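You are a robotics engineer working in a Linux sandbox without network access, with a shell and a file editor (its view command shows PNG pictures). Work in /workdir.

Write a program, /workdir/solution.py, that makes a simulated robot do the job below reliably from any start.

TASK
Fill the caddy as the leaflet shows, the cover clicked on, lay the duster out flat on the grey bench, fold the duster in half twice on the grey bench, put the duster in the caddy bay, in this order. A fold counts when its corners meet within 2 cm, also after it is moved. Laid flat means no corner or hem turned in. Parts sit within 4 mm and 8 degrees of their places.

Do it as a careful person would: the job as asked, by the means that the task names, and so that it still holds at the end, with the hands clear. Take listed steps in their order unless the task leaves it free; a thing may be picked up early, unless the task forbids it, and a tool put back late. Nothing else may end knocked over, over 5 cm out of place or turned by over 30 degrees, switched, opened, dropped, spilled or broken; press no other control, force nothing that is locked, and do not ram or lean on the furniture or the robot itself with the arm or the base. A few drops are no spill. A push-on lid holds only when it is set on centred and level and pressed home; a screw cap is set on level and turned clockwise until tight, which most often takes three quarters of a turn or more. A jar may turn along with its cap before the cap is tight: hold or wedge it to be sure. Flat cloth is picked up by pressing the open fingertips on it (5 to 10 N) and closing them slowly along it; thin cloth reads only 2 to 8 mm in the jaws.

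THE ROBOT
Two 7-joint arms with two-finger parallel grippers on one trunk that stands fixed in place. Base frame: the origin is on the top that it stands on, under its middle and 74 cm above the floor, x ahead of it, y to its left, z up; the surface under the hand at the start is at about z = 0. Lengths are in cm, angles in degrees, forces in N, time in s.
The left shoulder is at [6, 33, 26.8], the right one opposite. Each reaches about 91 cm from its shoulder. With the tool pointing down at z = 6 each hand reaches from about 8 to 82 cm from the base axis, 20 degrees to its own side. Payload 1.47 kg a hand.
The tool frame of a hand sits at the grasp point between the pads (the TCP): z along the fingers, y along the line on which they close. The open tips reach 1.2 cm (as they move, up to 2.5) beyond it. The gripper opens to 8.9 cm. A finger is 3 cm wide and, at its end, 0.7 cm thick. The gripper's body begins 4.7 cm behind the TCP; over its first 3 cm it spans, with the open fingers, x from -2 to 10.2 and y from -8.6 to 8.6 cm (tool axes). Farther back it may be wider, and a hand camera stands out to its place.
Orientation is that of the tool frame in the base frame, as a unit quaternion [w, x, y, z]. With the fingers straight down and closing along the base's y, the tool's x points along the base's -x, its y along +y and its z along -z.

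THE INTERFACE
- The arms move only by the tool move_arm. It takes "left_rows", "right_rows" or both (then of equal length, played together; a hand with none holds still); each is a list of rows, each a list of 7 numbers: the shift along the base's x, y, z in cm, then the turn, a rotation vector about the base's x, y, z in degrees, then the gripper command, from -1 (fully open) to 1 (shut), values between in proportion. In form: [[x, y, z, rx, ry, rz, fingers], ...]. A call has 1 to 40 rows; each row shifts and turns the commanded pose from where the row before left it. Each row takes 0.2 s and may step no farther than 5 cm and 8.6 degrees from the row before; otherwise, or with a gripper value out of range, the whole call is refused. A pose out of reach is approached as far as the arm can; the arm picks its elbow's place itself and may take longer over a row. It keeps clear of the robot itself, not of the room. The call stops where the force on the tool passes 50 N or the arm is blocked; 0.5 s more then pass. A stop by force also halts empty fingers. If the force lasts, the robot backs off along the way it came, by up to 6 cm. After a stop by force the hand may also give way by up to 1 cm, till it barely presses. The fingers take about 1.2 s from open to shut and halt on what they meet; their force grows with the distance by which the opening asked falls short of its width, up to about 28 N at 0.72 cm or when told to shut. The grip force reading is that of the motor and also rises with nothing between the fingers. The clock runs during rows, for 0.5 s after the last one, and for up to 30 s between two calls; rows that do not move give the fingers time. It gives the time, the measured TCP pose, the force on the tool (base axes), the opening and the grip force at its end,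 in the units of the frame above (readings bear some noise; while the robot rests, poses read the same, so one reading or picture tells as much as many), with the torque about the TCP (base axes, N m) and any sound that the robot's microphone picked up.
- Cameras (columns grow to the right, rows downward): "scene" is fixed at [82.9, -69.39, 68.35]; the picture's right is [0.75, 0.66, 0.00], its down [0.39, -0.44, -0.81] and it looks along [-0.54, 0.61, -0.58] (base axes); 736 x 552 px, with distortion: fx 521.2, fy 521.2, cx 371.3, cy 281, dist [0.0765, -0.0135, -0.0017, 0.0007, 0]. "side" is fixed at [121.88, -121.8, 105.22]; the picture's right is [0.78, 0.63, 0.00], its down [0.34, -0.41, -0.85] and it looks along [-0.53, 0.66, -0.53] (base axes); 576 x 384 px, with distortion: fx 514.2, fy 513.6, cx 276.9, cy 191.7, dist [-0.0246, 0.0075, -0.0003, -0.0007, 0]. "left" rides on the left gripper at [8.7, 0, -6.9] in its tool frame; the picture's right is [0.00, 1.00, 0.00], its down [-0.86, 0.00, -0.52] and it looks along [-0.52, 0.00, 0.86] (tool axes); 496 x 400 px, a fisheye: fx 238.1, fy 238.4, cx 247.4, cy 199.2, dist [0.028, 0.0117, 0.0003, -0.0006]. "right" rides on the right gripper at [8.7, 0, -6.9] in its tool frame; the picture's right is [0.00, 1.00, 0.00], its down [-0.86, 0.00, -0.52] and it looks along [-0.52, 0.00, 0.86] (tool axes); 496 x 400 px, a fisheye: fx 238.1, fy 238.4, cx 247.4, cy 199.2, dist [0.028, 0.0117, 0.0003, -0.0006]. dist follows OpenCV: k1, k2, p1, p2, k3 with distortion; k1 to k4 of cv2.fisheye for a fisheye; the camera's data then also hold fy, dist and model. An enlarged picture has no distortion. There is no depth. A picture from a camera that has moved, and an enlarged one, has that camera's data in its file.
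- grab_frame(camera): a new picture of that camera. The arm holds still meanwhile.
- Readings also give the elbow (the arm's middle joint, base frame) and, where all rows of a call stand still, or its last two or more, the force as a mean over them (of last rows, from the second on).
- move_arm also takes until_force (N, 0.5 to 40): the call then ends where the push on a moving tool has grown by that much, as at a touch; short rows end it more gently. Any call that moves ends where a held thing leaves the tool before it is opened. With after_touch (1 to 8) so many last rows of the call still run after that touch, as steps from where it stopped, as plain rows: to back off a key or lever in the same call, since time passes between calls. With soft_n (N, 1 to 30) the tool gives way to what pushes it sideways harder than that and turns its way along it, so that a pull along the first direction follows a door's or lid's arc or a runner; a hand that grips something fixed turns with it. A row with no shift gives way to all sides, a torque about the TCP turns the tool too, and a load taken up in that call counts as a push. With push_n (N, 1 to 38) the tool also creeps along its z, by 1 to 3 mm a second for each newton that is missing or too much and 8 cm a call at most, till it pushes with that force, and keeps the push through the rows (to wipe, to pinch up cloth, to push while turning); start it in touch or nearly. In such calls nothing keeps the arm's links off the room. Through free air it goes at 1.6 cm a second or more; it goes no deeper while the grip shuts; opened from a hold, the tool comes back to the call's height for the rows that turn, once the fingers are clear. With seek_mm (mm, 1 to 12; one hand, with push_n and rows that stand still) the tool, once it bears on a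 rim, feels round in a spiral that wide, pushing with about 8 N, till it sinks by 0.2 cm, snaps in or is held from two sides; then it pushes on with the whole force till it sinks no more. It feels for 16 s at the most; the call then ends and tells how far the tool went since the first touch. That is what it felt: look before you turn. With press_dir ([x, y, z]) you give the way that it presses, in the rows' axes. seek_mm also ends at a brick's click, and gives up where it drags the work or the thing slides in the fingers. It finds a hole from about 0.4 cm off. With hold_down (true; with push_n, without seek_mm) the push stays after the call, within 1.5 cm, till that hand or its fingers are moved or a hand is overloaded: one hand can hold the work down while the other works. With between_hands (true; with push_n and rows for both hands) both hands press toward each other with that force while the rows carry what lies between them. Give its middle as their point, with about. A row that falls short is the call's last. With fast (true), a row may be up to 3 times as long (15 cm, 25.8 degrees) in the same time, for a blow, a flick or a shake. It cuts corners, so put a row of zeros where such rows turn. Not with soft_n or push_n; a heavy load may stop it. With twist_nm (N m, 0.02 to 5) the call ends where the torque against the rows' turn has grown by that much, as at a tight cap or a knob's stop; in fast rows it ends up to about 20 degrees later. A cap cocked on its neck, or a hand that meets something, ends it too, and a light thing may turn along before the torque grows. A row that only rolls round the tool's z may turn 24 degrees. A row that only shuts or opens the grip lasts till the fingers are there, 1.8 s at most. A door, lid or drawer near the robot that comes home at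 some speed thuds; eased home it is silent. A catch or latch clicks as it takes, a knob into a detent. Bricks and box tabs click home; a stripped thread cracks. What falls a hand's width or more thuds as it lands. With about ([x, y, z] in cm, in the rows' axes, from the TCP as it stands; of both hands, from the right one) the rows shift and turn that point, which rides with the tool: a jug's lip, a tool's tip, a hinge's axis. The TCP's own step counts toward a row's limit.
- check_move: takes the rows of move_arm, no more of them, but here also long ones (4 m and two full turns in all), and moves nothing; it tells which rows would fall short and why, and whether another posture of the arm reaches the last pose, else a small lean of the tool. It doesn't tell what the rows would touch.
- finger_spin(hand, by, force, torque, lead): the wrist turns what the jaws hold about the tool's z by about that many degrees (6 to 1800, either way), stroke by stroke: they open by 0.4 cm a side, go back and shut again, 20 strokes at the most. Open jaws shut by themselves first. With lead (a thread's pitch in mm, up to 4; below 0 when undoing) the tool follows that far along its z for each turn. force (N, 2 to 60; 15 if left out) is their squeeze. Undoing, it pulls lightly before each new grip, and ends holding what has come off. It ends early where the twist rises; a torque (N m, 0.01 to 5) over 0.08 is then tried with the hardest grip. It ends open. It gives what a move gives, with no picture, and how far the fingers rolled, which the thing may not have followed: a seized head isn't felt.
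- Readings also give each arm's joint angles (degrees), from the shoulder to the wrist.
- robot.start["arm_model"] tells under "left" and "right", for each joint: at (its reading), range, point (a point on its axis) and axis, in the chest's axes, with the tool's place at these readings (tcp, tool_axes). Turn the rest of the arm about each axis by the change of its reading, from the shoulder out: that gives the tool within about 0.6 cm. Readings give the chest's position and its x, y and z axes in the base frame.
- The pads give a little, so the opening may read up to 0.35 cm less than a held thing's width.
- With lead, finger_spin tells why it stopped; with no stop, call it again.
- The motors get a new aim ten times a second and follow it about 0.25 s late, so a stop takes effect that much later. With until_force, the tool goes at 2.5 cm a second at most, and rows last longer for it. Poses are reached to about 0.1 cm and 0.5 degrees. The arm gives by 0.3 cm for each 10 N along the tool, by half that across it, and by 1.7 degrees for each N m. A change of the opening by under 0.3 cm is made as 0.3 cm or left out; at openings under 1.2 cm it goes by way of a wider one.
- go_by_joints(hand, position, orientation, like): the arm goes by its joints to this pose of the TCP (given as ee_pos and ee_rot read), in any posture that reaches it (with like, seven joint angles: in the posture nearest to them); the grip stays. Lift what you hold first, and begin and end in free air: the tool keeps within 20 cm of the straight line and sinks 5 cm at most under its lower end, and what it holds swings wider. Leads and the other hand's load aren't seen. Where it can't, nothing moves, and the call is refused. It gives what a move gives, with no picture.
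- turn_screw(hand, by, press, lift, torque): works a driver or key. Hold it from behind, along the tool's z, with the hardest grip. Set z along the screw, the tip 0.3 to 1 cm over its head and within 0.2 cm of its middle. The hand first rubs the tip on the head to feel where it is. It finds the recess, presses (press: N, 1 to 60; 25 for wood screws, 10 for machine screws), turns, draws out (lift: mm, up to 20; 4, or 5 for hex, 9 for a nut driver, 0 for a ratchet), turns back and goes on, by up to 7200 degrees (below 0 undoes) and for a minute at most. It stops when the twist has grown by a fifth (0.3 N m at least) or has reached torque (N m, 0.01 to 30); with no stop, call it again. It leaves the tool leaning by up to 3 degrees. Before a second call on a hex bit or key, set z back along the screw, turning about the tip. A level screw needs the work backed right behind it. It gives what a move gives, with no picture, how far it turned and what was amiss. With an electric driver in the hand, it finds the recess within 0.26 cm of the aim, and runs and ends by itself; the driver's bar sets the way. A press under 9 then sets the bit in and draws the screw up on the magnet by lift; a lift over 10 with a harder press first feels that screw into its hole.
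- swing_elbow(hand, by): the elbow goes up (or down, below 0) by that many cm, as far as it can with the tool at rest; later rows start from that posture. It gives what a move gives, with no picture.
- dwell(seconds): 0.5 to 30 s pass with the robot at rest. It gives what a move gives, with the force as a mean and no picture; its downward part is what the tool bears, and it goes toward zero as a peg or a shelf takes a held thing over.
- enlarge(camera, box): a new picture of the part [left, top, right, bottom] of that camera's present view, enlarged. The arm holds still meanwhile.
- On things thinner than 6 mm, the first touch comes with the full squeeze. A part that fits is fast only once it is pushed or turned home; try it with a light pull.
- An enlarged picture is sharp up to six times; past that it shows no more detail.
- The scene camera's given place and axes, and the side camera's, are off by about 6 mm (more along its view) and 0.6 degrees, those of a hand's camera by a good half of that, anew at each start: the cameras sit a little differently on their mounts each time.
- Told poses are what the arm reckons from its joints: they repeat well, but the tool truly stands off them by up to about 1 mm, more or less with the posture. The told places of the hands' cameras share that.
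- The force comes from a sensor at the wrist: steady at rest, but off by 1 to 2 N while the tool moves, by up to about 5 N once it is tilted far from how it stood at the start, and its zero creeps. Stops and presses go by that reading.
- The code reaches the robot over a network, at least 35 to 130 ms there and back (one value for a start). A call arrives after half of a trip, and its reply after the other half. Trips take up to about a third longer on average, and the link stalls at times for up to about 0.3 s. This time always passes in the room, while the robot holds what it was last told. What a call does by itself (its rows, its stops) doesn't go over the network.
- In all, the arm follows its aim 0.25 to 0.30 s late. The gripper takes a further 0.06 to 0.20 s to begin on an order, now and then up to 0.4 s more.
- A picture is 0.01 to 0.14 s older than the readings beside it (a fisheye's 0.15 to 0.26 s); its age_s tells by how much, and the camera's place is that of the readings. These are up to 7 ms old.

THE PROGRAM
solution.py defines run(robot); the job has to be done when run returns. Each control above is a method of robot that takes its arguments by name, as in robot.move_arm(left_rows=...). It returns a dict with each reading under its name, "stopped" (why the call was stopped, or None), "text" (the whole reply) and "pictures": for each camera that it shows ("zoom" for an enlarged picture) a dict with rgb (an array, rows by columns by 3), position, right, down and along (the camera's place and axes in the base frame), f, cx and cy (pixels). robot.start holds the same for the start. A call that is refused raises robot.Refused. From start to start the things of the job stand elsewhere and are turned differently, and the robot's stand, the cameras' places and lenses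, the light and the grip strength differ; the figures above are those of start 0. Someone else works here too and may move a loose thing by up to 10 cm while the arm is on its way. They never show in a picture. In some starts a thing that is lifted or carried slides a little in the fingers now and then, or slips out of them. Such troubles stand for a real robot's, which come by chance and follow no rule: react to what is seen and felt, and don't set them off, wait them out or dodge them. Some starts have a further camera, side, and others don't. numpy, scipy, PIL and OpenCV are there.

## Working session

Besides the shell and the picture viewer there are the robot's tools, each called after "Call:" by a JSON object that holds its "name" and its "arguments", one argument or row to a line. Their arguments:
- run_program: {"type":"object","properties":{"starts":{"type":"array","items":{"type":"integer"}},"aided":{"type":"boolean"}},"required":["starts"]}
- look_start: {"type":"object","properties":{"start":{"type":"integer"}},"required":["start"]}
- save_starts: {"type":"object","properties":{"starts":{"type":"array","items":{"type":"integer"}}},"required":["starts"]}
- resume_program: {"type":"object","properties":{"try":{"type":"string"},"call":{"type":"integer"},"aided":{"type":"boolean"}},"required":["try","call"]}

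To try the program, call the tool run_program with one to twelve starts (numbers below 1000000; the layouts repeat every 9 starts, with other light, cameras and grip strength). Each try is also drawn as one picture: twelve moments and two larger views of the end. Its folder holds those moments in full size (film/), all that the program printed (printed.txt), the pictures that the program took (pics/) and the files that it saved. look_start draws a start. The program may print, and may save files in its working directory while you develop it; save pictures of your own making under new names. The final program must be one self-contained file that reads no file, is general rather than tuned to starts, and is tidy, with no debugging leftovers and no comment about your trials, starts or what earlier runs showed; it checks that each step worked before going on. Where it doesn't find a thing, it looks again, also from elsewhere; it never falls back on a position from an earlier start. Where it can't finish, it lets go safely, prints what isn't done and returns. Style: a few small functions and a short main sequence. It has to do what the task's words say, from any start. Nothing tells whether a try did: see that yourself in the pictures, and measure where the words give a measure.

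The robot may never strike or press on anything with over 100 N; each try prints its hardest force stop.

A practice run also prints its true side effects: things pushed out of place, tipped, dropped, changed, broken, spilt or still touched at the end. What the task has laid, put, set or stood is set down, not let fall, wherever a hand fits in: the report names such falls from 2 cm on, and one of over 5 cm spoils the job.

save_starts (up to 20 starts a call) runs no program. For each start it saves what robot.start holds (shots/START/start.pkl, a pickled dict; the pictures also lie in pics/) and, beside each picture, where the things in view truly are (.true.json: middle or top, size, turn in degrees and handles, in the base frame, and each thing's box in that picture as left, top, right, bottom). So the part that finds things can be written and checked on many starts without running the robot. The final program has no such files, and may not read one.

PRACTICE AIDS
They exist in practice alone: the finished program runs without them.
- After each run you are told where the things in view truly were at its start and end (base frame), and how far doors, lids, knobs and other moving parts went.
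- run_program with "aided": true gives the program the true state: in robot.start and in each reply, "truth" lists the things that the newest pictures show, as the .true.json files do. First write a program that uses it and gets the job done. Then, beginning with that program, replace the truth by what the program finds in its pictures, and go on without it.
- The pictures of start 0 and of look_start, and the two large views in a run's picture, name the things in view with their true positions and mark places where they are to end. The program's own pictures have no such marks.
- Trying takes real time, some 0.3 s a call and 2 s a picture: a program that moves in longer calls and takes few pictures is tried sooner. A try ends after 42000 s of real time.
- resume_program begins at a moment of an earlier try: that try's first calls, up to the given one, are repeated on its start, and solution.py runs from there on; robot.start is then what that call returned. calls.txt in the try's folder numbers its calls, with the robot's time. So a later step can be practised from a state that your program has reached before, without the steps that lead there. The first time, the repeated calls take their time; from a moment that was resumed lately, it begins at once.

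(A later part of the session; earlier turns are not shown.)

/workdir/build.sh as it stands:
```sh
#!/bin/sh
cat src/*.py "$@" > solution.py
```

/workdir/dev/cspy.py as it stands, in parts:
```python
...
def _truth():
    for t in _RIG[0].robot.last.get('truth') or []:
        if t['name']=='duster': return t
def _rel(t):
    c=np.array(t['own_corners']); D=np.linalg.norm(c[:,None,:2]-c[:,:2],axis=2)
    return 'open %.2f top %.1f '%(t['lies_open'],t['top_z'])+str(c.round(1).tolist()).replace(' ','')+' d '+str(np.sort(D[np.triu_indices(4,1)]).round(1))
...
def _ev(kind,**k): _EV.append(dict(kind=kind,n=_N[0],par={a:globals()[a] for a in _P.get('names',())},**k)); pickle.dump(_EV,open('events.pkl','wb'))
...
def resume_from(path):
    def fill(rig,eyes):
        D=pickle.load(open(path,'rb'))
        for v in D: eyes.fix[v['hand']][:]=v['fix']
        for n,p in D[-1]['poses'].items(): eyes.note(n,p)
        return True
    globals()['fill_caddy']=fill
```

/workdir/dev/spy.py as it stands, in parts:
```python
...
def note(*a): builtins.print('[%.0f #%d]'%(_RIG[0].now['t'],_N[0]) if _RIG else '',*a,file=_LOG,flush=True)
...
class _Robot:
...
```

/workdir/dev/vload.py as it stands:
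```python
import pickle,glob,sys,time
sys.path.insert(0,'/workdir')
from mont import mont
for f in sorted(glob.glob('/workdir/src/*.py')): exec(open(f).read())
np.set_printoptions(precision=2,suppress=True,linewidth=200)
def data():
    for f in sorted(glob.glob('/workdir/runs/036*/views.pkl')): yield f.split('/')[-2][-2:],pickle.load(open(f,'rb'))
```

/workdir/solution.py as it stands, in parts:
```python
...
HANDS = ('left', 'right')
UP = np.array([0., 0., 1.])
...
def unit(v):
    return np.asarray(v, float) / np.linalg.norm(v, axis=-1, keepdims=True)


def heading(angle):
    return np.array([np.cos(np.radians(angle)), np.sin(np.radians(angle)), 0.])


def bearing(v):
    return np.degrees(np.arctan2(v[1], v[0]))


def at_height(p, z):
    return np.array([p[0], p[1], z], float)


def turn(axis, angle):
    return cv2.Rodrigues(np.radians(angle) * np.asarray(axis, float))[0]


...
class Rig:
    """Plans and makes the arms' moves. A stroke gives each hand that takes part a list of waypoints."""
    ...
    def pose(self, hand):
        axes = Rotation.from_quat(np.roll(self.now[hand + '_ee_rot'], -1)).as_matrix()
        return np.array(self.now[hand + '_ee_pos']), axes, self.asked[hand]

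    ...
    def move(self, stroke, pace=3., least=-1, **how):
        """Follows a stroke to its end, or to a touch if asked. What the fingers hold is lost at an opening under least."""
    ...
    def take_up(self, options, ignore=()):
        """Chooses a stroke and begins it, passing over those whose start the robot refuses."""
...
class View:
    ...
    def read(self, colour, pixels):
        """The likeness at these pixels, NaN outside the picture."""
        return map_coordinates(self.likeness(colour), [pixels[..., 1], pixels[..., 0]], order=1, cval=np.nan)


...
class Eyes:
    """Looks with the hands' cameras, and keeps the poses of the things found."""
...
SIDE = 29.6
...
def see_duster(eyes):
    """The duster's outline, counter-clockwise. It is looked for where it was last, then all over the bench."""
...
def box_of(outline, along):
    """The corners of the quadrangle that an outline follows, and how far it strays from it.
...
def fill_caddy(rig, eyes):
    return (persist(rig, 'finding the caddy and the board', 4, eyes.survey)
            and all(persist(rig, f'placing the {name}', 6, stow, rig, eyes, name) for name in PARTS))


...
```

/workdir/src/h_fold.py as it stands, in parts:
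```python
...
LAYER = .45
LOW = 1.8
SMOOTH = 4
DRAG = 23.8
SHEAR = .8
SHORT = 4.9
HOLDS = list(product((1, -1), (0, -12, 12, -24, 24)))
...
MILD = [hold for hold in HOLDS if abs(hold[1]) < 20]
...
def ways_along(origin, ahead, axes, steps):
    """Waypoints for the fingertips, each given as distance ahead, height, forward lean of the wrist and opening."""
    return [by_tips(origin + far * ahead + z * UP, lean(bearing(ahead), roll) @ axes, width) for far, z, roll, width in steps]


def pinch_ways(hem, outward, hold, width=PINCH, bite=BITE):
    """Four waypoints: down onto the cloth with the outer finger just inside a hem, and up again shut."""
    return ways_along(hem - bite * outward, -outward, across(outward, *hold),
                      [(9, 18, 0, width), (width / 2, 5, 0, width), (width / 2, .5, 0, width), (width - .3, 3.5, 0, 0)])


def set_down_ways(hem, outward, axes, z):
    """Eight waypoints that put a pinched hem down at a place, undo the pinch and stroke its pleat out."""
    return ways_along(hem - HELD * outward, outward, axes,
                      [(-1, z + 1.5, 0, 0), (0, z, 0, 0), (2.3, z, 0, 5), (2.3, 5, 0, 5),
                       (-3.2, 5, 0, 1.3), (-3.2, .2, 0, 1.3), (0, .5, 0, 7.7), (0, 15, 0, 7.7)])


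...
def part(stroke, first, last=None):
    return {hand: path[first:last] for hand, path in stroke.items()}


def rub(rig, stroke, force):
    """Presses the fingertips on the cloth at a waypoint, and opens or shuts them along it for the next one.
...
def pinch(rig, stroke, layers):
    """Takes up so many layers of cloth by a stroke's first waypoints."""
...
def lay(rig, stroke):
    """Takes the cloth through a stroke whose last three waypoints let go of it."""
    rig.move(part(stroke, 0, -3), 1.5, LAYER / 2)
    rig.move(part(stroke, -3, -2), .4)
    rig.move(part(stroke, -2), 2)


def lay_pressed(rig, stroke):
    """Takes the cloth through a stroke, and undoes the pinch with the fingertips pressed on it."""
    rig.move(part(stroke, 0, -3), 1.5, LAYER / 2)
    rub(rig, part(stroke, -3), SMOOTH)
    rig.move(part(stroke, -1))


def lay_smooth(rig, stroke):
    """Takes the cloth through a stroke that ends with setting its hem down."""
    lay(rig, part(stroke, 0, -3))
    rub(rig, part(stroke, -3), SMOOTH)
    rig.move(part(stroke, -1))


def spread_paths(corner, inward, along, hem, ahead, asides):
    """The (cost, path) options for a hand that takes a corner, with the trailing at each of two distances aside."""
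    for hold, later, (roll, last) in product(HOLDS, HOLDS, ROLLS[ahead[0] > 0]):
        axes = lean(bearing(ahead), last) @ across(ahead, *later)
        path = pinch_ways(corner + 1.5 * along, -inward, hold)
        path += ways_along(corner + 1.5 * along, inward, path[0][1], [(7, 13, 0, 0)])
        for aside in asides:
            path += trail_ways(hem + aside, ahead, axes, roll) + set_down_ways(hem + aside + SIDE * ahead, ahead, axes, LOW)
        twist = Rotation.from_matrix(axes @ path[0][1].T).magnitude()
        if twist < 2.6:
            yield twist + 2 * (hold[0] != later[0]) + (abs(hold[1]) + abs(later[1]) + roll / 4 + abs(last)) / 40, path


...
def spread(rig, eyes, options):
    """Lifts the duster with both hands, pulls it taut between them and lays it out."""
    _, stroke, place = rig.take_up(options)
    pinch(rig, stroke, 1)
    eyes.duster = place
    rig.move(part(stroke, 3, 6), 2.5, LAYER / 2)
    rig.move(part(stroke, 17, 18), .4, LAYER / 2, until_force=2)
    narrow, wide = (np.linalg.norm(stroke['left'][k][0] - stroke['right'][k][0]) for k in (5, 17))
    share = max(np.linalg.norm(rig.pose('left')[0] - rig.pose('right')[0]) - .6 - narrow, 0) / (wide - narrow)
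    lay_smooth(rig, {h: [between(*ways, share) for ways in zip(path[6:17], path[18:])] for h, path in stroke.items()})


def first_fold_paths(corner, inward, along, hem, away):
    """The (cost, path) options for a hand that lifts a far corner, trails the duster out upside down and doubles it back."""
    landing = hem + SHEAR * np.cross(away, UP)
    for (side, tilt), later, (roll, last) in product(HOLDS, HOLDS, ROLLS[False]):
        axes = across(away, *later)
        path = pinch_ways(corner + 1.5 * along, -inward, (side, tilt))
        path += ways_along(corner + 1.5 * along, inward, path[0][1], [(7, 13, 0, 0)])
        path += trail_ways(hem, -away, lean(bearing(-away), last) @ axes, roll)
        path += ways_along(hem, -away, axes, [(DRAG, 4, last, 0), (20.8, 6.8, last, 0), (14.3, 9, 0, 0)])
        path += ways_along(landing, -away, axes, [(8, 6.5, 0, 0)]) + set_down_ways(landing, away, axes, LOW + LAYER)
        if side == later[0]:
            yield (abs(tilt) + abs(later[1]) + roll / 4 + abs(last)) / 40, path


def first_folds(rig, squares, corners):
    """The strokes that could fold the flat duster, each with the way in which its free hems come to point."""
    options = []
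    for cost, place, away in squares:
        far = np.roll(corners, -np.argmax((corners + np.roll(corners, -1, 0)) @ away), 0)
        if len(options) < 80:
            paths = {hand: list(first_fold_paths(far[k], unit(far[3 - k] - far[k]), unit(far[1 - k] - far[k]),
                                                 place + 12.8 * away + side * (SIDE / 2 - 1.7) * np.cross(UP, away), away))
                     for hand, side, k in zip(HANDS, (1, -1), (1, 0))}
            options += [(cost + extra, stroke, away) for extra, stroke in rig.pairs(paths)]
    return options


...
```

```bash
cd /workdir && sed -i 's/a0=un((tips(path\[1\])-tips(path\[0\]))\*(1,1,0))/pp=next(iter(p["stroke"].values())); a0=un((tips(pp[1])-tips(pp[0]))*(1,1,0))/' dev/ev4.py && python3 dev/ev4.py '050_*'; python3 - <<'E'
import json
t=json.load(open('/workdir/shots/0/pics/000_scene.true.json')) if False else None
E
ls shots/0 shots/0/pics 2>/dev/null | head
```

```text
050_start81 1.5 3 press F1 L 0.1 1.0 R -1.3 0.8 top 2.1 | before smoothing -0.5 -1.6
   F2 -1.3, 0.7,0.9| -0.6, 1.1,1.2|  0.1,-0.2,2.0| max 1.7 ['right'] [0.84] tilt 0
   CA -0.8, 0.8,1.5| -1.0, 1.4,2.0| -0.6, 0.0,2.8| max 1.7 ['left'] [1.59] lead u-0 v-1 tilt 12 3 top 5.7
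050_start82 1.5 6 press F1 L 0.3 1.6 R -0.5 0.5 top 2.8 | before smoothing -0.6 -1.7
   F2 -0.6, 0.5,1.0|  0.0, 0.1,1.4| -0.0,-0.2,2.0| max 0.9 ['left'] [1.08] tilt 0
   CA -2.4, 2.1,1.5| -1.9, 1.8,2.1| -1.3, 0.7,2.4| max 3.2 ['left'] [1.92] lead u-1 v-0 tilt 0 3 top 5.2
   CA -2.7, 1.8,1.4| -2.2, 1.2,2.1| -1.8,-0.1,2.5| max 3.2 ['left'] [2.33] lead u-1 v-0 tilt 0 6 top 4.9
   CA -3.2, 1.7,1.4| -2.6, 1.1,2.1| -2.2,-0.2,2.5| max 3.6 ['left'] [2.28] lead u-1 v-0 tilt 0 3 top 4.6
050_start83 2.3 3 air F1 L -3.0 1.2 R -2.8 0.6 top 3.2 | before smoothing -2.9 -3.0
   F2 -2.8, 0.6,0.8| -0.0, 0.7,1.4|  0.2,-0.2,2.2| max 3.1 ['left'] [1.16] tilt 0
   CA -0.6,-0.1,1.5|  0.2, 0.1,3.4|  0.9,-1.1,4.0| max 1.7 ['left'] [1.83] lead u0 v-1 tilt 0 3 top 4.3
   CA -0.4, 0.3,1.9|  0.1, 0.6,3.7|  0.8,-1.1,4.3| max 1.8 ['left'] [1.92] lead u0 v-1 tilt 0 3 top 4.3
   CA  1.1,-0.1,1.6|  0.6, 0.7,2.0|  0.8,-0.7,3.1| max 1.4 ['left'] [1.96] lead u-1 v-0 tilt 0 6 top 5.6
050_start84 2.3 6 air F1 L -1.6 1.1 R -2.5 0.5 top 3.2 | before smoothing -2.0 -3.2
   F2 -2.5, 0.5,0.7|  1.5,-1.5,2.5| -1.6,-4.8,6.6| max 5.4 ['left'] [1.04] tilt 0
   CA -1.3, 0.2,1.5|  1.1,-1.3,3.4| -0.5,-1.1,4.4| max 2.9 ['left'] [1.91] lead u-1 v-0 tilt 0 6 top 4.7
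   CA -0.4,-0.8,2.1|  0.6,-2.1,3.2| -0.1,-2.8,4.4| max 2.8 ['left'] [1.84] lead u0 v-1 tilt 0 6 top 5.0
   CA  0.4,-0.2,1.4|  0.5,-1.2,2.2|  0.6,-2.7,3.0| max 2.7 ['left'] [1.8] lead u-1 v-0 tilt 0 3 top 5.8
050_start85 2.3 3 air F1 L 0.3 1.2 R -0.5 0.1 top 2.3 | before smoothing -0.4 -1.7
   F2 -0.4, 0.1,0.9| -0.5, 0.7,1.4| -0.1,-0.6,2.1| max 1.4 ['right'] [0.85] tilt 0
   CA -0.1, 2.6,1.1| -0.3, 3.0,1.9|  0.6, 1.4,2.9| max 3.0 ['left'] [1.68] lead u-0 v-1 tilt 0 6 top 5.3
   CA -0.2, 0.1,1.5| -0.4, 0.7,2.0| -0.2,-0.9,2.8| max 1.6 ['left'] [1.75] lead u-1 v-0 tilt 0 3 top 4.9
   CA -0.8, 3.0,1.1| -1.6, 3.8,2.2| -0.6, 1.9,3.1| max 4.1 ['left'] [1.73] lead u-0 v-1 tilt 0 6 top 4.8
050_start86 2.3 6 air F1 L -0.2 1.1 R -0.7 0.1 top 2.4 | before smoothing -1.0 -1.7
   F2 -0.8, 0.1,0.9| -0.9, 0.7,1.4| -0.2,-0.3,2.2| max 1.2 ['right'] [0.96] tilt 0
   CA -1.4, 0.8,1.5| -1.5, 1.4,2.0| -1.3, 0.6,2.6| max 2.1 ['left'] [1.68] lead u-1 v0 tilt 12 6 top 5.6
   CA  0.2, 2.0,2.0|  0.3, 2.2,2.6|  0.7, 0.7,3.4| max 2.2 ['left'] [1.75] lead u-0 v-1 tilt 0 3 top 4.9
   CA -1.2, 0.4,1.5| -0.9, 0.5,2.1| -0.7,-0.7,2.7| max 1.3 ['left'] [2.15] lead u-1 v-0 tilt 12 3 top 5.7
050_start87 1.5 3 press F1 L 0.9 1.5 R 0.1 0.4 top 3.0 | before smoothing -0.4 -0.6
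   F2  0.0, 0.5,0.9|  0.0, 0.7,1.4| -0.6, 0.5,2.0| max 0.8 ['right'] [0.92] tilt 0
   CA  0.2, 0.6,1.5|  0.4, 0.9,2.0|  0.3, 0.1,2.6| max 1.0 ['left'] [1.8] lead u-1 v-0 tilt 0 3 top 5.3
   CA  0.1, 0.7,1.4|  0.2, 1.0,2.0|  0.7,-0.2,2.6| max 1.3 ['left'] [2.48] lead u-1 v-0 tilt 0 6 top 5.0
   CA  0.5, 0.0,1.5|  0.9, 0.1,2.1|  1.4,-1.2,2.6| max 1.8 ['left'] [2.4] lead u0 v-1 tilt 0 3 top 5.0
050_start88 1.5 3 press F1 L 0.0 1.8 R -0.7 0.8 top 3.1 | before smoothing -0.3 -2.1
   F2 -0.7, 0.8,0.8| -0.6, 0.7,1.4| -0.6,-4.8,4.9| max 5.6 ['right'] [0.85] tilt 0
   CA  0.3, 3.6,0.9|  0.8, 3.4,1.3|  1.2,-0.2,5.3| max 3.9 ['left'] [1.87] lead u-1 v0 tilt 0 3 top 6.5
   CA -0.9, 1.7,1.0| -0.1, 1.3,1.7| -0.9, 0.9,2.8| max 1.9 ['left'] [1.73] lead u0 v-1 tilt 0 3 top 5.8
   CA -0.2, 1.3,1.2|  0.4, 1.2,2.0|  0.6,-0.2,2.7| max 1.7 ['left'] [1.9] lead u-0 v-1 tilt 0 6 top 5.1
050_start89 1.5 6 press F1 L -0.0 1.7 R -1.3 0.5 top 2.6 | before smoothing -0.7 -3.0
   F2 -1.1, 0.6,0.8| -0.5, 0.0,1.3| -0.0,-0.3,1.9| max 1.4 ['left'] [0.82] tilt 0
   CA -1.1, 0.1,1.5| -0.8,-0.8,2.2|  0.3,-1.7,2.6| max 2.3 ['left'] [1.75] lead u-0 v-1 tilt 0 6 top 4.6
   CA -1.6, 1.0,1.3| -1.5, 0.9,2.1| -1.0,-0.3,2.8| max 1.9 ['left'] [1.88] lead u-1 v-0 tilt 0 6 top 5.1
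   CA -0.7, 0.3,1.4| -0.9, 0.8,2.2|  0.1,-0.6,2.5| max 1.7 ['left'] [1.82] lead u-0 v-1 tilt 0 6 top 5.2
050_start90 1.5 3 press F1 L -0.1 1.8 R -1.0 0.3 top 2.9 | before smoothing -1.5 -1.7
   F2 -1.0, 0.3,1.1| -0.7,-0.2,1.6| -0.2, 0.1,2.3| max 1.0 ['right'] [0.96] tilt 0
   CA -0.7, 0.1,1.6| -0.4,-0.1,2.2| -0.4,-0.3,2.9| max 0.7 ['left'] [1.77] lead u-1 v-0 tilt 0 3 top 5.3
   CA -0.7, 0.2,1.6| -0.6, 0.1,2.2| -0.3,-0.5,2.9| max 0.8 ['left'] [2.28] lead u-1 v-0 tilt 0 6 top 5.4
   CA -0.3,-0.3,2.7|  0.5,-0.7,2.7|  1.0,-1.5,3.2| max 1.8 ['left'] [1.95] lead u-0 v-1 tilt 0 6 top 5.4
050_start91 2.3 6 air F1 L -1.3 1.5 R -0.8 0.9 top 3.0 | before smoothing -1.3 -2.0
   F2 -0.8, 0.9,0.9|  0.1,-0.1,1.6| -0.4, 0.0,2.1| max 1.3 ['left'] [0.84] tilt 0
   CA -0.7, 1.3,1.5| -0.0, 0.4,2.4| -1.3, 1.0,2.6| max 1.6 ['left'] [1.76] lead u-1 v-0 tilt 0 6 top 4.9
050_start92 1.5 3 press F1 L -0.6 1.3 R -1.1 0.5 top 2.5 | before smoothing -1.8 -3.3
   F2 -1.2, 0.4,1.0| -1.0, 0.2,1.5| -0.2, 0.1,2.3| max 1.3 ['left'] [1.01] tilt 0
   CA -0.4, 0.3,1.6|  0.2,-0.4,2.2|  0.8,-0.3,2.9| max 1.4 ['left'] [1.84] lead u-1 v0 tilt 0 3 top 4.9
   CA -0.6, 0.2,1.5| -0.4,-0.2,2.1|  0.7,-0.6,2.8| max 1.5 ['left'] [2.28] lead u-1 v0 tilt 0 6 top 4.8
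   CA -0.8, 0.1,1.5| -0.6,-0.2,2.1|  0.4,-0.8,2.8| max 1.5 ['left'] [2.28] lead u-1 v0 tilt 0 6 top 4.9
shots/0:
pics
start.pkl

shots/0/pics:
000_left.json
000_left.png
000_left.true.json
000_right.json
000_right.png
```

```bash
cd /workdir && for s in 82 85 88 90; do echo == $s; grep -nE "FOLD|SHELVE|END" runs/050_start$s/log.txt; done; grep -A14 -m1 SHELVE runs/050_start82/log.txt | cut -c1-230; ls dev; sed -n 1,60p dev/cv.py; cat mont.py
```

```text
== 82
92:[584 #284] FOLD1 press 6
103:[688 #330] FOLD2
110:[733 #352] SHELVE 2
119:[790 #377] SHELVE 2
128:[835 #400] SHELVE 2
137:[879 #423] END real 2812
== 85
104:[645 #322] FOLD1 air 3
113:[724 #361] FOLD2
120:[787 #391] SHELVE 3
129:[840 #414] SHELVE 2
138:[888 #437] SHELVE 3
147:[933 #460] END real 2761
== 88
93:[611 #288] FOLD1 press 3
104:[720 #335] FOLD2
111:[780 #363] SHELVE 2
120:[838 #388] SHELVE 3
129:[883 #411] SHELVE 3
138:[933 #434] END real 2946
== 90
94:[569 #282] FOLD1 press 3
105:[666 #328] FOLD2
112:[721 #356] SHELVE 2
121:[778 #381] SHELVE 2
130:[823 #404] SHELVE 3
139:[871 #427] END real 2701
[733 #352] SHELVE 2
[733 #352] chose 0.00 ['left'] room [1.06]
[746 #358]   move_arm {'until_force': 3} l [38.91 -4.96  3.61] F[-0.3  0.3  1.8] w6.48 stopped in row 10 (left hand): the force on the tool changed
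[748 #359]   move_arm {'push_n': 10, 'press_dir': [0, 0, -1]} l [41.75 -5.26  3.89] F[-3.4  1.1 11.6] w1.92 
[774 #368]   move_arm {'until_force': 3} l [37.7  39.15  5.63] F[0.2 0.7 2.4] w1.44 stopped in row 2 (left hand): the force on the tool changed 
[775 #369]   move_arm {'push_n': 3, 'press_dir': [0, 0, -1]} l [37.68 36.61  4.69] F[-0.4  0.2  1.7] w6.72 
[781 #370] DID handle
[790 #377] SEE open 0.24 top 5.2 [[42.5,48.3,2.4],[43.2,47.0,2.4],[44.3,46.4,2.1],[44.7,46.0,1.5]] d [0.6 1.3 1.5 1.8 2.6 3.2]
[790 #377] BOX [[44.6,48.5],[29.4,46.5],[30.3,34.1],[43.7,34.4]] stray 2.4
[790 #377] SHELVE 2
[790 #377] chose 0.00 ['left'] room [2.08]
[797 #381]   move_arm {'until_force': 3} l [36.97 39.48  4.11] F[-0.6 -0.3  1.7] w6.53 stopped in row 8 (left hand): the force on the tool changed 
[799 #382]   move_arm {'push_n': 10, 'press_dir': [0, 0, -1]} l [37.15 42.44  4.3 ] F[ 0.5 -2.9 10. ] w2.33 
[818 #391]   move_arm {'until_force': 3} l [37.68 40.28  4.92] F[0.  0.4 1.6] w2.23 stopped in row 4 (left hand): the force on the tool changed 
[819 #392]   move_arm {'push_n': 6, 'press_dir': [0, 0, -1]} l [37.69 38.09  3.79] F[-0.9  1.4  4.6] w6.79 
c3.py
cspy.py
cv.py
e1.py
e10.py
e11.py
e12.py
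e13.py
e14.py
e15.py
e16.py
e17.py
e18.py
e19.py
e2.py
e20.py
e21.py
e3.py
e4.py
e5.py
e6.py
e7.py
e8.py
e9.py
ev.py
ev2.py
ev3.py
ev4.py
f_parts_v1.py.txt
h_fold_v1.py.txt
kin.py
lib0.py
mock.py
p1.py
p2.py
p3.py
p4.py
p5.py
p6.py
pl.py
pl2.py
plib.py
s1.py
s2.py
s3.py
s5.py
s6.py
spy.py
vis0.py
vload.py
# python3 dev/cv.py RUNDIR [first last] : the first view of each look at the duster, with outline and true corners
exec(open('/workdir/dev/vload.py').read())
ims=[]
for d in sys.argv[1].split(','):
  D=pickle.load(open(glob.glob('/workdir/runs/'+d)[0]+'/views.pkl','rb')); I=[i for i,v in enumerate(D) if 'outline' in v]
  for i in (I if len(sys.argv)<3 else eval('I[%s]'%sys.argv[2])):
    v=D[i-2]; V=View(v['pic'],v['hand'],v['fix']); o=D[i]['outline']; c=middle(o)
    a=np.arange(-20,20,.1); G=np.stack(np.meshgrid(c[0]-a,c[1]-a,[.4],indexing='ij'),-1)[:,:,0]; P=V.project(G).astype(np.float32)
    im=np.clip(cv2.remap(V.rgb,P[...,0],P[...,1],cv2.INTER_CUBIC)[...,::-1]*(125/np.median(V.rgb)),0,255).astype(np.uint8).copy()
    px=lambda q:(int((c[1]-q[1]+20)*10),int((c[0]-q[0]+20)*10))
    for q in o[::3]: cv2.circle(im,px(q),0,(255,0,0),2)
    for t in D[i]['truth'] or []:
        if t['name']=='duster':
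            for k,q in enumerate(t['own_corners']): cv2.circle(im,px(q),3,(0,0,255),-1); cv2.putText(im,str(k),px(q),0,.6,(0,0,200),2)
    cv2.putText(im,d[-2:]+' #%d'%D[i]['n'],(5,15),0,.5,(0,255,0)); ims.append(im)
mont(ims,cols=min(len(ims),int(sys.argv[3]) if len(sys.argv)>3 else 4),w=int(sys.argv[4]) if len(sys.argv)>4 else 340)
import sys,cv2,numpy as np
def mont(files,out='/tmp/m.png',cols=3,w=640,gain=1.0,label=True):
    ims=[]
    for f in files:
        im=cv2.imread(f) if isinstance(f,str) else f
        s=w/max(im.shape[:2]); im=cv2.resize(im,None,fx=s,fy=s,interpolation=cv2.INTER_AREA if s<1 else cv2.INTER_CUBIC)
        im=np.clip(im*float(gain),0,255).astype(np.uint8)
        if label and isinstance(f,str): cv2.putText(im,f.split('/')[-1][:-4],(3,14),0,0.5,(0,255,0),1)
        ims.append(im)
    H=max(i.shape[0] for i in ims); W=max(i.shape[1] for i in ims)
    rows=(len(ims)+cols-1)//cols
    M=np.zeros((rows*H,cols*W,3),np.uint8)
    for k,im in enumerate(ims): M[k//cols*H:k//cols*H+im.shape[0],k%cols*W:k%cols*W+im.shape[1]]=im
    cv2.imwrite(out,M)
if __name__=='__main__':
    import argparse
    p=argparse.ArgumentParser(); p.add_argument('f',nargs='+'); p.add_argument('-c',type=int,default=3); p.add_argument('-w',type=int,default=500); p.add_argument('-g',type=float,default=1.4); p.add_argument('-o',default='/tmp/m.png')
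    a=p.parse_args(); mont(a.f,a.o,a.c,a.w,a.g)
```

```bash
cd /workdir && grep -E "SEE|TIPS|TRY|DID|PRINT|REFUSED|PAR" runs/050_start91/log.txt | sed -n 1,60p | cut -c1-200
```

```text
[378 #201] SEE open 0.29 top 6.4 [[36.1,7.5,0.3],[35.7,-2.5,0.4],[17.6,-3.1,0.3],[26.1,14.9,0.6]] d [10.  12.4 18.1 19.9 19.9 21.3]
[378 #201] PAR air 3
[378 #201] TIPS -0.3 c1:0.2 -0.6 c0:0.5 -1.1 c3:0.4 -2.5 c2:5.9 -0.7 c2:0.3 -1.2 c2:7.1
[378 #201] TRY c2:0.3 c1:0.2 95
[449 #228] DID spread
[473 #241] SEE open 0.79 top 3.3 [[33.8,20.0,0.3],[51.2,16.7,0.3],[49.8,-10.4,0.4],[29.3,-9.3,0.4]] d [17.7 20.5 27.1 29.6 34.  34.4]
[473 #241] PAR press 3
[473 #241] TIPS -0.1 c2:3.6 -0.8 c1:2.5 -2.4 c1:1.7 -0.6 c0:0.2 -0.3 c3:0.1
[473 #241] TRY c2:3.6 c1:2.5 80
[538 #268] DID spread
[588 #297] SEE open 0.79 top 2.2 [[32.3,21.5,1.0],[50.0,18.3,0.3],[48.8,-10.0,0.3],[28.7,-7.9,0.5]] d [18.  20.2 28.3 29.6 33.8 35.6]
[588 #297] PAR air 3
[588 #297] TIPS -0.1 c2:4.3 -0.2 c1:5.3 -0.5 c0:0.2 -0.3 c3:0.1
[588 #297] TRY c2:4.3 c1:5.3 80
[648 #323] DID spread
[680 #338] SEE open 0.79 top 2.3 [[30.1,19.1,0.3],[47.1,17.6,0.3],[47.5,-11.8,0.3],[28.5,-10.6,0.5]] d [17.1 19.  29.4 29.7 33.8 35.5]
[680 #338] PAR air 3
[680 #338] TIPS -0.6 c2:4.6 -0.2 c1:5.8 -0.5 c0:0.2 -0.5 c3:0.1
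[680 #338] TRY c2:4.6 c1:5.8 80
[734 #362] DID spread
[760 #377] SEE open 0.76 top 2.6 [[33.5,19.0,0.3],[49.4,17.7,0.3],[49.0,-11.6,0.3],[32.2,-10.7,0.5]] d [16.  16.8 29.3 29.7 33.2 34.3]
[760 #377] PAR air 6
[760 #377] TIPS -0.1 c2:5.8 -0.2 c1:5.8 -0.6 c0:0.1 -0.6 c3:0.2
[760 #377] TRY c2:5.8 c1:5.8 80
[824 #401] DID spread
[852 #416] SEE open 0.74 top 2.3 [[29.3,18.5,0.3],[43.8,17.4,0.3],[44.1,-11.7,0.3],[28.8,-11.3,0.5]] d [14.5 15.3 29.1 29.8 32.4 33.6]
[852 #416] PAR press 6
[852 #416] TIPS -0.2 c2:6.7 -0.5 c1:7.1 -0.6 c0:0.2 -0.5 c3:0.2
[852 #416] TRY c2:6.7 c1:7.1 80
[910 #441] DID spread
[942 #458] SEE open 0.73 top 1.8 [[28.8,18.2,0.3],[43.1,16.8,0.3],[43.2,-12.3,0.3],[28.5,-11.6,0.5]] d [14.4 14.7 29.1 29.8 31.9 33.7]
[942 #458] PAR air 3
[942 #458] TIPS -2.0 c2:0.2 -0.2 c2:7.1 -0.6 c1:7.2 -0.5 c0:0.2 -0.4 c3:0.2
[942 #458] TRY c2:7.1 c1:7.2 80
[1006 #484] DID spread
[1031 #499] SEE open 0.72 top 2.7 [[34.4,19.1,0.3],[48.6,17.7,0.3],[46.2,-12.0,0.3],[32.5,-10.6,0.5]] d [13.8 14.3 29.8 29.8 32.6 33.3]
[1031 #499] PAR press 3
[1031 #499] TIPS -0.4 c2:6.7 -0.4 c1:7.2 -0.6 c0:0.2 -0.5 c3:0.1 -2.3 c2:0.3
[1031 #499] TRY c2:6.7 c1:7.2 80
[1092 #523] DID spread
[1114 #537] SEE open 0.69 top 2.8 [[34.8,18.3,0.3],[48.1,17.7,0.3],[47.9,-11.8,0.3],[35.0,-11.4,0.5]] d [12.9 13.3 29.5 29.7 31.9 32.8]
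[1114 #537] PAR air 3
[1114 #537] TIPS -2.5 c2:0.5 -0.4 c2:7.2 -0.1 c1:7.1 -0.7 c0:0.3 -0.3 c3:0.1
[1114 #537] TRY c2:7.2 c1:7.1 80
[1174 #562] DID spread
[1198 #576] SEE open 0.68 top 2.2 [[36.0,20.2,0.3],[48.5,18.2,0.3],[39.4,-10.1,0.3],[30.8,-9.1,0.5]] d [ 8.7 12.7 29.7 29.8 30.5 32.5]
[1198 #576] PAR air 6
[1198 #576] TIPS -0.5 c2:10.2 -0.5 c1:7.6 -0.4 c0:0.1 -0.5 c3:0.2
[1198 #576] TRY c0:0.1 c3:0.2 80
[1258 #600] DID spread
[1285 #614] SEE open 1.00 top 0.8 [[16.6,16.9,0.3],[46.2,18.9,0.3],[48.2,-10.9,0.3],[18.6,-12.2,0.5]] d [29.2 29.6 29.7 29.9 41.6 42.1]
[1346 #641] DID handle
[1368 #654] SEE open 0.51 top 3.0 [[48.8,18.2,0.3],[47.5,16.7,0.9],[47.7,-12.2,1.0],[48.5,-11.3,0.3]] d [ 1.2  2.  28.  28.9 29.5 30.4]
[1392 #667] DID handle
[1415 #680] SEE open 0.26 top 4.1 [[48.0,-11.4,2.1],[48.5,-11.3,1.6],[47.6,-12.3,0.9],[48.4,-11.4,0.3]] d [0.1 0.4 0.5 1.  1.2 1.3]
[1457 #696] DID handle
[1467 #703] SEE open 0.24 top 4.9 [[44.1,45.4,2.6],[43.5,46.7,2.4],[44.4,46.0,1.5],[43.1,46.7,0.9]] d [0.4 0.7 1.1 1.4 1.5 1.6]
[1503 #719] DID handle
[1503 #719] PRINT Not done: folding and stowing the duster
```

```bash
cd /workdir && for s in 81 84 89; do echo == $s; grep -E "SEE|TIPS|TRY|DID|PRINT|REFUSED|chose" runs/050_start$s/log.txt | sed -n '/SEE/,/DID/p' | head -12 | cut -c1-330; done
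```

```text
== 81
[447 #232] SEE open 0.29 top 6.4 [[36.1,7.5,0.3],[35.7,-2.5,0.4],[17.6,-3.1,0.3],[26.1,14.9,0.6]] d [10.  12.4 18.1 19.9 19.9 21.3]
[447 #232] TIPS -1.1 c2:7.3 -0.4 c1:0.1 -0.4 c0:0.8 -1.0 c3:0.3 -2.6 c2:6.0 -0.5 c2:0.1
[447 #232] TRY c3:0.3 c2:0.1 22
[447 #232] chose 4.51 ['left', 'right'] room [0.12]
[470 #236] REFUSED go_by_joints {'hand': 'left', 'position': [30.0, 5.2, 20.1], 'orientation': [0.0, 1.0, 0.2, -0.2], 'like': [36.9, -9.2, 0.0, 131.8, 22.0, 71.1, 50.9]} it found no way there; nothing moved
[470 #236] PRINT Setback (folding and stowing the duster): no safe way for the arms
[487 #248] SEE open 0.29 top 6.4 [[36.1,7.5,0.3],[35.7,-2.5,0.4],[17.6,-3.1,0.3],[26.1,14.9,0.6]] d [10.  12.4 18.1 19.9 19.9 21.3]
[487 #248] TIPS -1.2 c2:7.2 -0.5 c1:0.2 -0.7 c0:0.7 -0.8 c3:0.2 -0.3 c2:0.1
[487 #248] TRY c2:0.1 c1:0.2 96
[487 #248] chose 5.49 ['left', 'right'] room [0.05]
[562 #276] DID spread
[591 #290] SEE open 0.79 top 3.4 [[34.6,18.5,0.3],[53.8,14.6,0.2],[53.3,-13.4,0.4],[28.3,-10.6,0.4]] d [19.6 25.2 28.  29.8 35.9 37. ]
== 84
[382 #176] SEE open 0.29 top 6.4 [[37.9,8.1,0.3],[30.5,1.3,0.4],[17.4,13.6,0.3],[36.1,20.4,0.6]] d [10.  12.4 18.  19.9 19.9 21.2]
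[382 #176] TIPS -0.5 c1:0.1 -2.4 c1:4.8 -0.6 c0:0.8 -0.8 c3:0.4 -2.5 c2:5.7 -0.4 c2:0.1 -1.2 c2:6.6
[382 #176] TRY c3:0.4 c2:0.1 6
[382 #176] chose 10.34 ['left', 'right'] room [0.1]
[401 #181] REFUSED go_by_joints {'hand': 'left', 'position': [44.6, 20.4, 34.0], 'orientation': [-0.0, -0.5, 0.8, -0.0], 'like': [18.5, -14.1, -0.4, 113.3, -0.0, 80.8, -97.7]} it found no way there; nothing moved
[401 #181] chose 11.05 ['left', 'right'] room [0.1]
[401 #182] REFUSED go_by_joints {'hand': 'left', 'position': [44.1, 19.4, 33.0], 'orientation': [0.1, -0.6, 0.8, 0.1], 'like': [27.1, -10.7, -0.4, 111.4, -12.1, 84.7, -83.6]} it found no way there; nothing moved
[401 #182] PRINT Setback (folding and stowing the duster): no safe way for the arms
[432 #196] SEE open 0.29 top 6.4 [[37.9,8.1,0.3],[30.5,1.3,0.4],[17.4,13.6,0.3],[36.1,20.4,0.6]] d [10.  12.4 18.  19.9 19.9 21.2]
[432 #196] TIPS -0.4 c1:0.1 -0.4 c0:0.5 -1.1 c3:0.2 -2.6 c2:5.5 -0.4 c2:0.3 -1.4 c2:7.1
[432 #196] TRY c2:0.3 c1:0.1 23
[432 #196] chose 5.38 ['left', 'right'] room [1.09]
== 89
[429 #212] SEE open 0.29 top 6.4 [[36.1,17.5,0.3],[35.7,7.5,0.4],[17.6,6.9,0.3],[26.1,24.9,0.6]] d [10.  12.4 18.1 19.9 19.9 21.3]
[429 #212] TIPS -1.2 c2:7.4 -0.3 c1:0.2 -0.4 c0:0.7 -1.1 c3:0.3 -2.5 c2:6.1 -0.4 c2:0.4
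[429 #212] TRY c2:0.4 c1:0.2 0
[429 #212] TRY c3:0.3 c2:0.4 9
[429 #212] chose 6.85 ['left', 'right'] room [0.1]
[463 #216] REFUSED go_by_joints {'hand': 'left', 'position': [30.1, 15.4, 20.1], 'orientation': [-0.2, -0.2, 1.0, -0.0], 'like': [22.8, -19.4, 0.0, 140.7, 18.2, 75.9, -138.9]} it found no way there; nothing moved
[463 #216] chose 7.00 ['left', 'right'] room [0.22]
[463 #217] REFUSED go_by_joints {'hand': 'left', 'position': [30.1, 15.4, 20.1], 'orientation': [0.0, 1.0, 0.2, -0.2], 'like': [22.8, -19.4, 0.0, 140.7, 18.2, 75.9, 41.1]} it found no way there; nothing moved
[463 #217] PRINT Setback (folding and stowing the duster): no safe way for the arms
[488 #229] SEE open 0.29 top 6.4 [[36.1,17.5,0.3],[35.7,7.5,0.4],[17.6,6.9,0.3],[26.1,24.9,0.6]] d [10.  12.4 18.1 19.9 19.9 21.3]
[488 #229] TIPS -0.2 c1:0.2 -0.8 c0:0.8 -1.0 c3:0.2 -0.3 c2:0.3 -1.4 c2:6.9
[488 #229] TRY c2:0.3 c1:0.2 0
```

```bash
cd /workdir && grep -nE "^ *(35[0-4])\b" runs/050_start82/calls.txt | cut -c1-150; grep -c REFUSED runs/050_start82/log.txt; head -3 runs/050_start82/calls.txt | cut -c1-200; ls runs/050_start82 runs/050_start82/film; cat dev/e21.py | head -40; cat last.sh
```

```text
350:350 730.9 s go_by_joints
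351:351 733.2 s go_by_joints
352:352 733.3 s enlarge
353:353 736.9 s go_by_joints
354:354 739.2 s go_by_joints
0
1 0.1 s grab_frame
2 0.1 s grab_frame
3 2.0 s go_by_joints
runs/050_start82:
calls.txt
events.pkl
film
film.png
log.txt
pics
printed.txt
solution.py
views.pkl

runs/050_start82/film:
00_0s.png
01_35s.png
02_62s.png
03_103s.png
04_148s.png
05_211s.png
06_268s.png
07_375s.png
08_524s.png
09_688s.png
10_767s.png
11_879s.png
def run(robot):
    r=Rig(robot); L=r.log; r.log=lambda *a,**k:[print('   >',l[:260]) for l in r.now['text'].split('\n') if not l.startswith(('t:','left_','right_','chest','hardest','head pan','stops so','left joints','right joints'))]
    import io,contextlib
    def st(tag):
        with contextlib.redirect_stdout(io.StringIO()): c=r.cloth()
        print(tag,r.now['left_grip_width'],r.now['left_ee_pos'][2],end=''); rel(c)
    def go(ways,**k):
        for wy in ways:
            for _ in range(3):
                r.move(left=wy,**k)
                if not r.now['stopped']: break
    h='left'; ctr=np.array([41.2,4.7]); m=np.array(M,float); w=W
    R0=Z(-90) if M[0] else Z(0)
    def pose(xy,z,roll=0):
        R=lean(m,roll)*R0; return (np.r_[xy,z]-R.apply([0,0,2.45]),R)
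    p=ctr+m*(7.3-A-w/2)
    r.move(left=[(*pose(p,12),cmd(w)),pose(p,3.2)])
    jaws(r,[h],[w]*7+list(np.linspace(w,1.5,12)[1:])+[0,0,0],w,{h:m*KEEP},10,'pinch')
    if r.now['stopped']: jaws(r,[h],list(np.linspace(r.now['left_grip_width'],1.5,10))+[0,0,0],w,{h:m*0},10,'pinch')
    r.zoom((*ctr,2),36); st('pinch')
    q=p-m*BACK
    go([pose(r.p(h)[:2],5),pose(q-m*11,16)],step=1.5); r.zoom((*(q-m*11),9),40); st('hang')
    go([pose(q-m*10,11.5,0),pose(q-m*7,8.5,ROLL*.5),pose(q-m*3,4.5,ROLL),pose(q,ZREL,ROLL)],step=1.2,turn=4); r.zoom((*(q-m*4),2),36); st('laid')
    r.move(left=(None,None,cmd(5.5)),n=5)
    go([(r.p(h)+[*(m*ROLL/8),10],)],step=1.5); r.zoom((*(q-m*4),2),36); st('free')
#!/bin/bash
# montage of the last run's pictures
d=$(ls -d runs/* | tail -1); echo $d
python3 mont.py $(ls $d/pics/*.png | grep -v /000_) -w ${1:-450} -c ${2:-3}
```

```bash
cd /workdir && python3 - <<'E'
import re
p='src/h_fold.py'; s=open(p).read()
s=s.replace("LOW = 1.8\n","LOW = 1.5\n")
s=s.replace('''"""Eight waypoints that put a pinched hem down at a place, undo the pinch and stroke its pleat out."""''','''"""Nine waypoints that put a pinched hem down at a place, undo the pinch and stroke its pleat out."""''')
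s=s.replace("[(-1, z + 1.5, 0, 0), (0, z, 0, 0), (2.3, z, 0, 5), (2.3, 5, 0, 5),","[(-1, z + 1.5, 0, 0), (0, z, 0, 0), (0, -.3, 0, 0), (2.3, z, 0, 5), (2.3, 5, 0, 5),")
s=s.replace('''    lay(rig, part(stroke, 0, -3))
    rub(rig, part(stroke, -3), SMOOTH)
    rig.move(part(stroke, -1))
''','''    lay_pressed(rig, part(stroke, 0, -4))
    lay_pressed(rig, part(stroke, -4))
''')
s=s.replace("part(stroke, 17, 18)","part(stroke, 18, 19)").replace("for k in (5, 17))","for k in (5, 18))").replace("zip(path[6:17], path[18:])","zip(path[6:18], path[19:])")
s=s.replace('''        path += ways_along(corner + 1.5 * along, inward, path[0][1], [(7, 13, 0, 0)])
        for aside in asides:''','''        path[0] = path[0][0] + .6 * asides[1], *path[0][1:]
        path += ways_along(corner + 1.5 * along, inward, path[0][1], [(7, 13, 0, 0)])
        for aside in asides:''')
s=s.replace('''def first_fold_paths(corner, inward, along, hem, away):''','''def first_fold_paths(corner, inward, along, hem, landing, away):''')
s=s.replace('''    landing = hem + SHEAR * np.cross(away, UP)
''','')
s=s.replace('''            paths = {hand: list(first_fold_paths(far[k], unit(far[3 - k] - far[k]), unit(far[1 - k] - far[k]),
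                                                 place + 12.8 * away + side * (SIDE / 2 - 1.7) * np.cross(UP, away), away))
                     for hand, side, k in zip(HANDS, (1, -1), (1, 0))}
''','''            paths, axes = {}, turn(UP, bearing(away))
            for hand, side, k in zip(HANDS, (1, -1), (1, 0)):
                hem = place + axes @ (12.8, side * (SIDE / 2 - 1.7), 0)
                paths[hand] = list(first_fold_paths(far[k], unit(far[3 - k] - far[k]), unit(far[1 - k] - far[k]),
                                                    hem, hem + axes @ LANDING[hand], away))
''')
s=s.replace("SHEAR = .8\n","LANDING = {'left': (.15, -.8, 0), 'right': (.85, -.8, 0)}\n")
open(p,'w').write(s)
E
cat > dev/s7.py <<'E'

# ---- carry experiments on a resumed, twice folded state
def snap(rig,p,span=36,cam='scene'):
    P=_SC[cam]; d=np.array(p)-P['position']; z=d@P['along']; c=np.array([P['cx']+P['f']*(d@P['right'])/z,P['cy']+P['f']*(d@P['down'])/z]); h=P['f']*span/2/z
    size=np.array(P['rgb'].shape[1::-1]); c=np.clip(c,h,size-1-h)
    rig.robot.enlarge(camera=cam,box=np.r_[c-h,c+h].astype(int).tolist()); t=_truth(); note('SNAP',t and _rel(t))
_SC={}
def shelvings(eyes,corners,off,width,bite,comb):
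    along=unit(corners[1]-corners[0]); outward=np.cross(along,UP)
    spot=corners[0]+off*along; centre=corners.mean(0)
    p,axes=eyes.poses['caddy']
    for hand,hold,quarter in product(HANDS,MILD,range(0,360,90)):
        spin=turn(UP,bearing(axes@heading(quarter))-bearing(outward))
        held=spot-(width+bite-.3)*outward
        end=p+axes@(4,0,.6)+spin@(held-centre)
        ahead=spin@unit(spot-(width/2+bite)*outward-centre)
        if (ahead@axes[:,0])>.3: continue
        path=pinch_ways(spot,outward,hold,width,bite)
        path+=ways_along(held,unit(centre-held),path[0][1],[(5,11,0,0),(5,26,0,0)])
        last=spin@path[0][1]
        path+=ways_along(end,ahead,last,comb)+ways_along(end,spin@outward,last,[(0,.8,0,0),(2.4,1.5,0,width+.2),(2.4,15,0,width+.2)])
        yield abs(hold[1])/12,{hand:path},spin
def carry(rig,eyes,options):
    _,stroke,spin=rig.take_up(options,['caddy']); h=next(iter(stroke)); path=stroke[h]
    pinch(rig,stroke,4)
    for k in range(3,len(path)-3):
        rig.move(part(stroke,k,k+1),1.5,LAYER/2)
        if k>=4 and k not in(5,6): snap(rig,rig.pose(h)[0]-5*UP,30)
    lay_pressed(rig,part(stroke,-3)); _ev('lay',stroke=stroke); snap(rig,at_height(rig.pose(h)[0],2),30)
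def run(robot):
    robot=_Robot(robot); rig=Rig(robot); eyes=Eyes(rig); resume_from(FROM); fill_caddy(rig,eyes)
    _SC['scene']=robot.grab_frame(camera='scene')['pictures']['scene']
    eyes.duster=np.array(DUSTER)
    try: script(rig,eyes)
    finally: pickle.dump(_VIEWS,open('views.pkl','wb'))
E
cat > /tmp/x.py <<'E'
FROM='/workdir/runs/050_start82/views.pkl'; DUSTER=(40.,-3,0)
def script(rig,eyes):
    corners,_=box_of(see_duster(eyes),heading(0))
    carry(rig,eyes,shelvings(eyes,corners,3,5.5,.8,[(-14,26,0,0),(-14,17,0,0),(-11,11,0,0),(-7,6.5,0,0),(-3,3.8,0,0),(0,2.6,0,0)]))
    eyes.duster=eyes.poses['caddy'][0]+eyes.poses['caddy'][1]@(4,0,0); box_of(see_duster(eyes),heading(0))
E
./build.sh dev/spy.py dev/cspy.py dev/s7.py /tmp/x.py; python3 -m py_compile solution.py; grep -B3 -m1 SHELVE runs/050_start82/log.txt | cut -c1-200
```

```text
[712 #343] DID handle
[733 #352] SEE open 0.25 top 3.3 [[48.5,-11.7,0.3],[48.5,-11.5,2.0],[48.5,-11.8,1.4],[47.9,-12.2,1.0]] d [0.1 0.2 0.3 0.7 0.8 0.9]
[733 #352] BOX [[48.4,-12.4],[48.4,2.0],[33.8,2.7],[33.3,-12.0]] stray 0.8
[733 #352] SHELVE 2
```

Call:
{"name": "resume_program", "arguments": {
  "try": "050_start82",
  "call": 352,
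  "aided": true
}}

```text
start 82: the program ran to its end; ended at 820 s after 48 calls; force stops 0; side effects: none; picture: runs/051_start82/film.png
truly, at the start (base frame, cm): pump bottle middle [30.6, -30.1, 6.6], turned 98.0 degrees; slim black marker middle [28.9, -18.2, 6.9], turned 98.0 degrees; slim orange marker middle [29.7, -23.7, 6.9], turned 98.0 degrees; red eraser middle [39.3, -19.8, 2.5], turned 98.0 degrees; pump cover middle [40.6, -29.8, 2.6], turned 98.0 degrees; duster middle [27.4, 2.8, 2.0], its own corners [[36.1, 7.5, 0.3], [35.7, -2.5, 0.4], [17.6, -3.1, 0.3], [26.1, 14.9, 0.6]], 29% lying open; grey bench top [12.6, -2.0, 0.0], turned -90.0 degrees; caddy bay top [37.6, 39.0, 0.6], turned 90.0 degrees; small parts board middle [34.8, -24.5, 1.9], turned 98.0 degrees; cleaning caddy middle [37.6, 35.0, 2.0], turned 90.0 degrees
truly, at the end (base frame, cm): pump bottle middle [30.8, 25.0, 6.3], turned 130.0 degrees; slim black marker middle [36.4, 22.7, 6.2], turned 110.0 degrees; slim orange marker middle [36.4, 27.1, 6.2], turned 107.0 degrees; red eraser middle [43.2, 25.1, 2.2], turned 0.0 degrees; pump cover middle [30.8, 25.0, 10.8], turned 102.0 degrees; duster middle [37.8, 40.1, 2.3], its own corners [[31.6, 39.3, 0.9], [31.4, 33.7, 1.3], [30.9, 34.1, 0.9], [30.7, 34.8, 0.9]], 24% lying open; grey bench top [12.6, -2.0, 0.0], turned -90.0 degrees; caddy bay top [37.6, 39.0, 0.6], turned 90.0 degrees; cleaning caddy middle [37.6, 35.0, 2.0], turned 90.0 degrees; board eraser middle [68.0, 64.6, 25.9], turned 0.0 degrees
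```

```bash
cd /workdir; grep -vE "fit|find" runs/051_start82/log.txt | cut -c1-200; python3 mont.py $(ls runs/051_start82/pics/*zoom* | tail -n +4 | head -9) -w 400 -c 4
```

```text
[760 #15] SEE open 0.25 top 3.3 [[48.5,-11.7,0.3],[48.5,-11.5,2.0],[48.5,-11.8,1.4],[47.9,-12.2,1.0]] d [0.1 0.2 0.3 0.7 0.8 0.9]
[760 #15] BOX [[48.4,-12.3],[48.6,2.0],[33.8,2.7],[33.5,-12.0]] stray 0.6
[760 #15] chose 1.00 ['left'] room [0.2]
[774 #21]   move_arm {'until_force': 3} l [44.87 -8.81  3.88] F[0.4 0.7 1.8] w5.47 stopped in row 10 (left hand): the force on the tool changed
[777 #22]   move_arm {'push_n': 10, 'press_dir': [0, 0, -1]} l [42.87 -8.86  3.88] F[ 3.2  0.4 10.6] w1.68 
[785 #25] SNAP open 0.13 top 13.2 [[41.4,-6.8,8.4],[42.8,-6.6,10.5],[42.5,-7.0,10.2],[42.1,-7.3,9.6]] d [0.5 0.5 0.9 1.  1.1 1.4]
[797 #29] SNAP open 0.13 top 19.7 [[41.6,46.2,14.5],[41.6,45.0,17.2],[41.7,45.2,16.6],[41.3,45.6,15.7]] d [0.2 0.6 0.7 0.7 1.  1.2]
[798 #31] SNAP open 0.14 top 13.7 [[39.4,44.4,8.5],[39.5,43.1,11.2],[39.6,43.3,10.6],[39.1,43.7,9.7]] d [0.2 0.6 0.7 0.8 1.1 1.3]
[800 #33] SNAP open 0.18 top 9.2 [[36.4,41.8,4.0],[36.4,40.4,6.7],[36.5,40.6,6.1],[36.0,41.0,5.2]] d [0.2 0.6 0.7 0.9 1.2 1.4]
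[801 #35] SNAP open 0.20 top 6.5 [[33.2,39.2,1.2],[33.3,37.8,4.0],[33.4,38.0,3.4],[32.9,38.5,2.5]] d [0.2 0.7 0.8 0.8 1.2 1.4]
[803 #37] SNAP open 0.21 top 5.3 [[31.8,38.9,0.8],[31.2,35.8,2.7],[31.3,36.0,2.1],[30.9,36.5,1.2]] d [0.2 0.6 0.8 2.6 2.9 3.2]
[803 #38]   move_arm {'until_force': 3} l [33.93 37.73  5.23] F[-0.1  0.3  2.6] w1.39 stopped in row 3 (left hand): the force on the tool changed 
[804 #39]   move_arm {'push_n': 4, 'press_dir': [0, 0, -1]} l [33.83 35.66  4.71] F[-0.5  0.8  3.7] w5.76 
[810 #41] SNAP open 0.24 top 4.4 [[31.6,39.3,0.9],[31.4,33.7,1.3],[30.9,34.1,0.9],[30.7,34.8,0.9]] d [0.6 0.7 1.3 4.6 5.2 5.6]
[820 #48] SEE open 0.24 top 4.4 [[31.6,39.3,0.9],[31.4,33.7,1.3],[30.9,34.1,0.9],[30.7,34.8,0.9]] d [0.6 0.7 1.3 4.6 5.2 5.6]
[820 #48] BOX [[43.6,33.6],[45.7,47.2],[31.0,46.8],[29.8,34.9]] stray 0.8Traceback (most recent call last):
  File "/workdir/mont.py", line 18, in <module>
    a=p.parse_args(); mont(a.f,a.o,a.c,a.w,a.g)
                      ~~~~^^^^^^^^^^^^^^^^^^^^^
  File "/workdir/mont.py", line 6, in mont
    s=w/max(im.shape[:2]); im=cv2.resize(im,None,fx=s,fy=s,interpolation=cv2.INTER_AREA if s<1 else cv2.INTER_CUBIC)
            ^^^^^^^^
AttributeError: 'NoneType' object has no attribute 'shape'
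```

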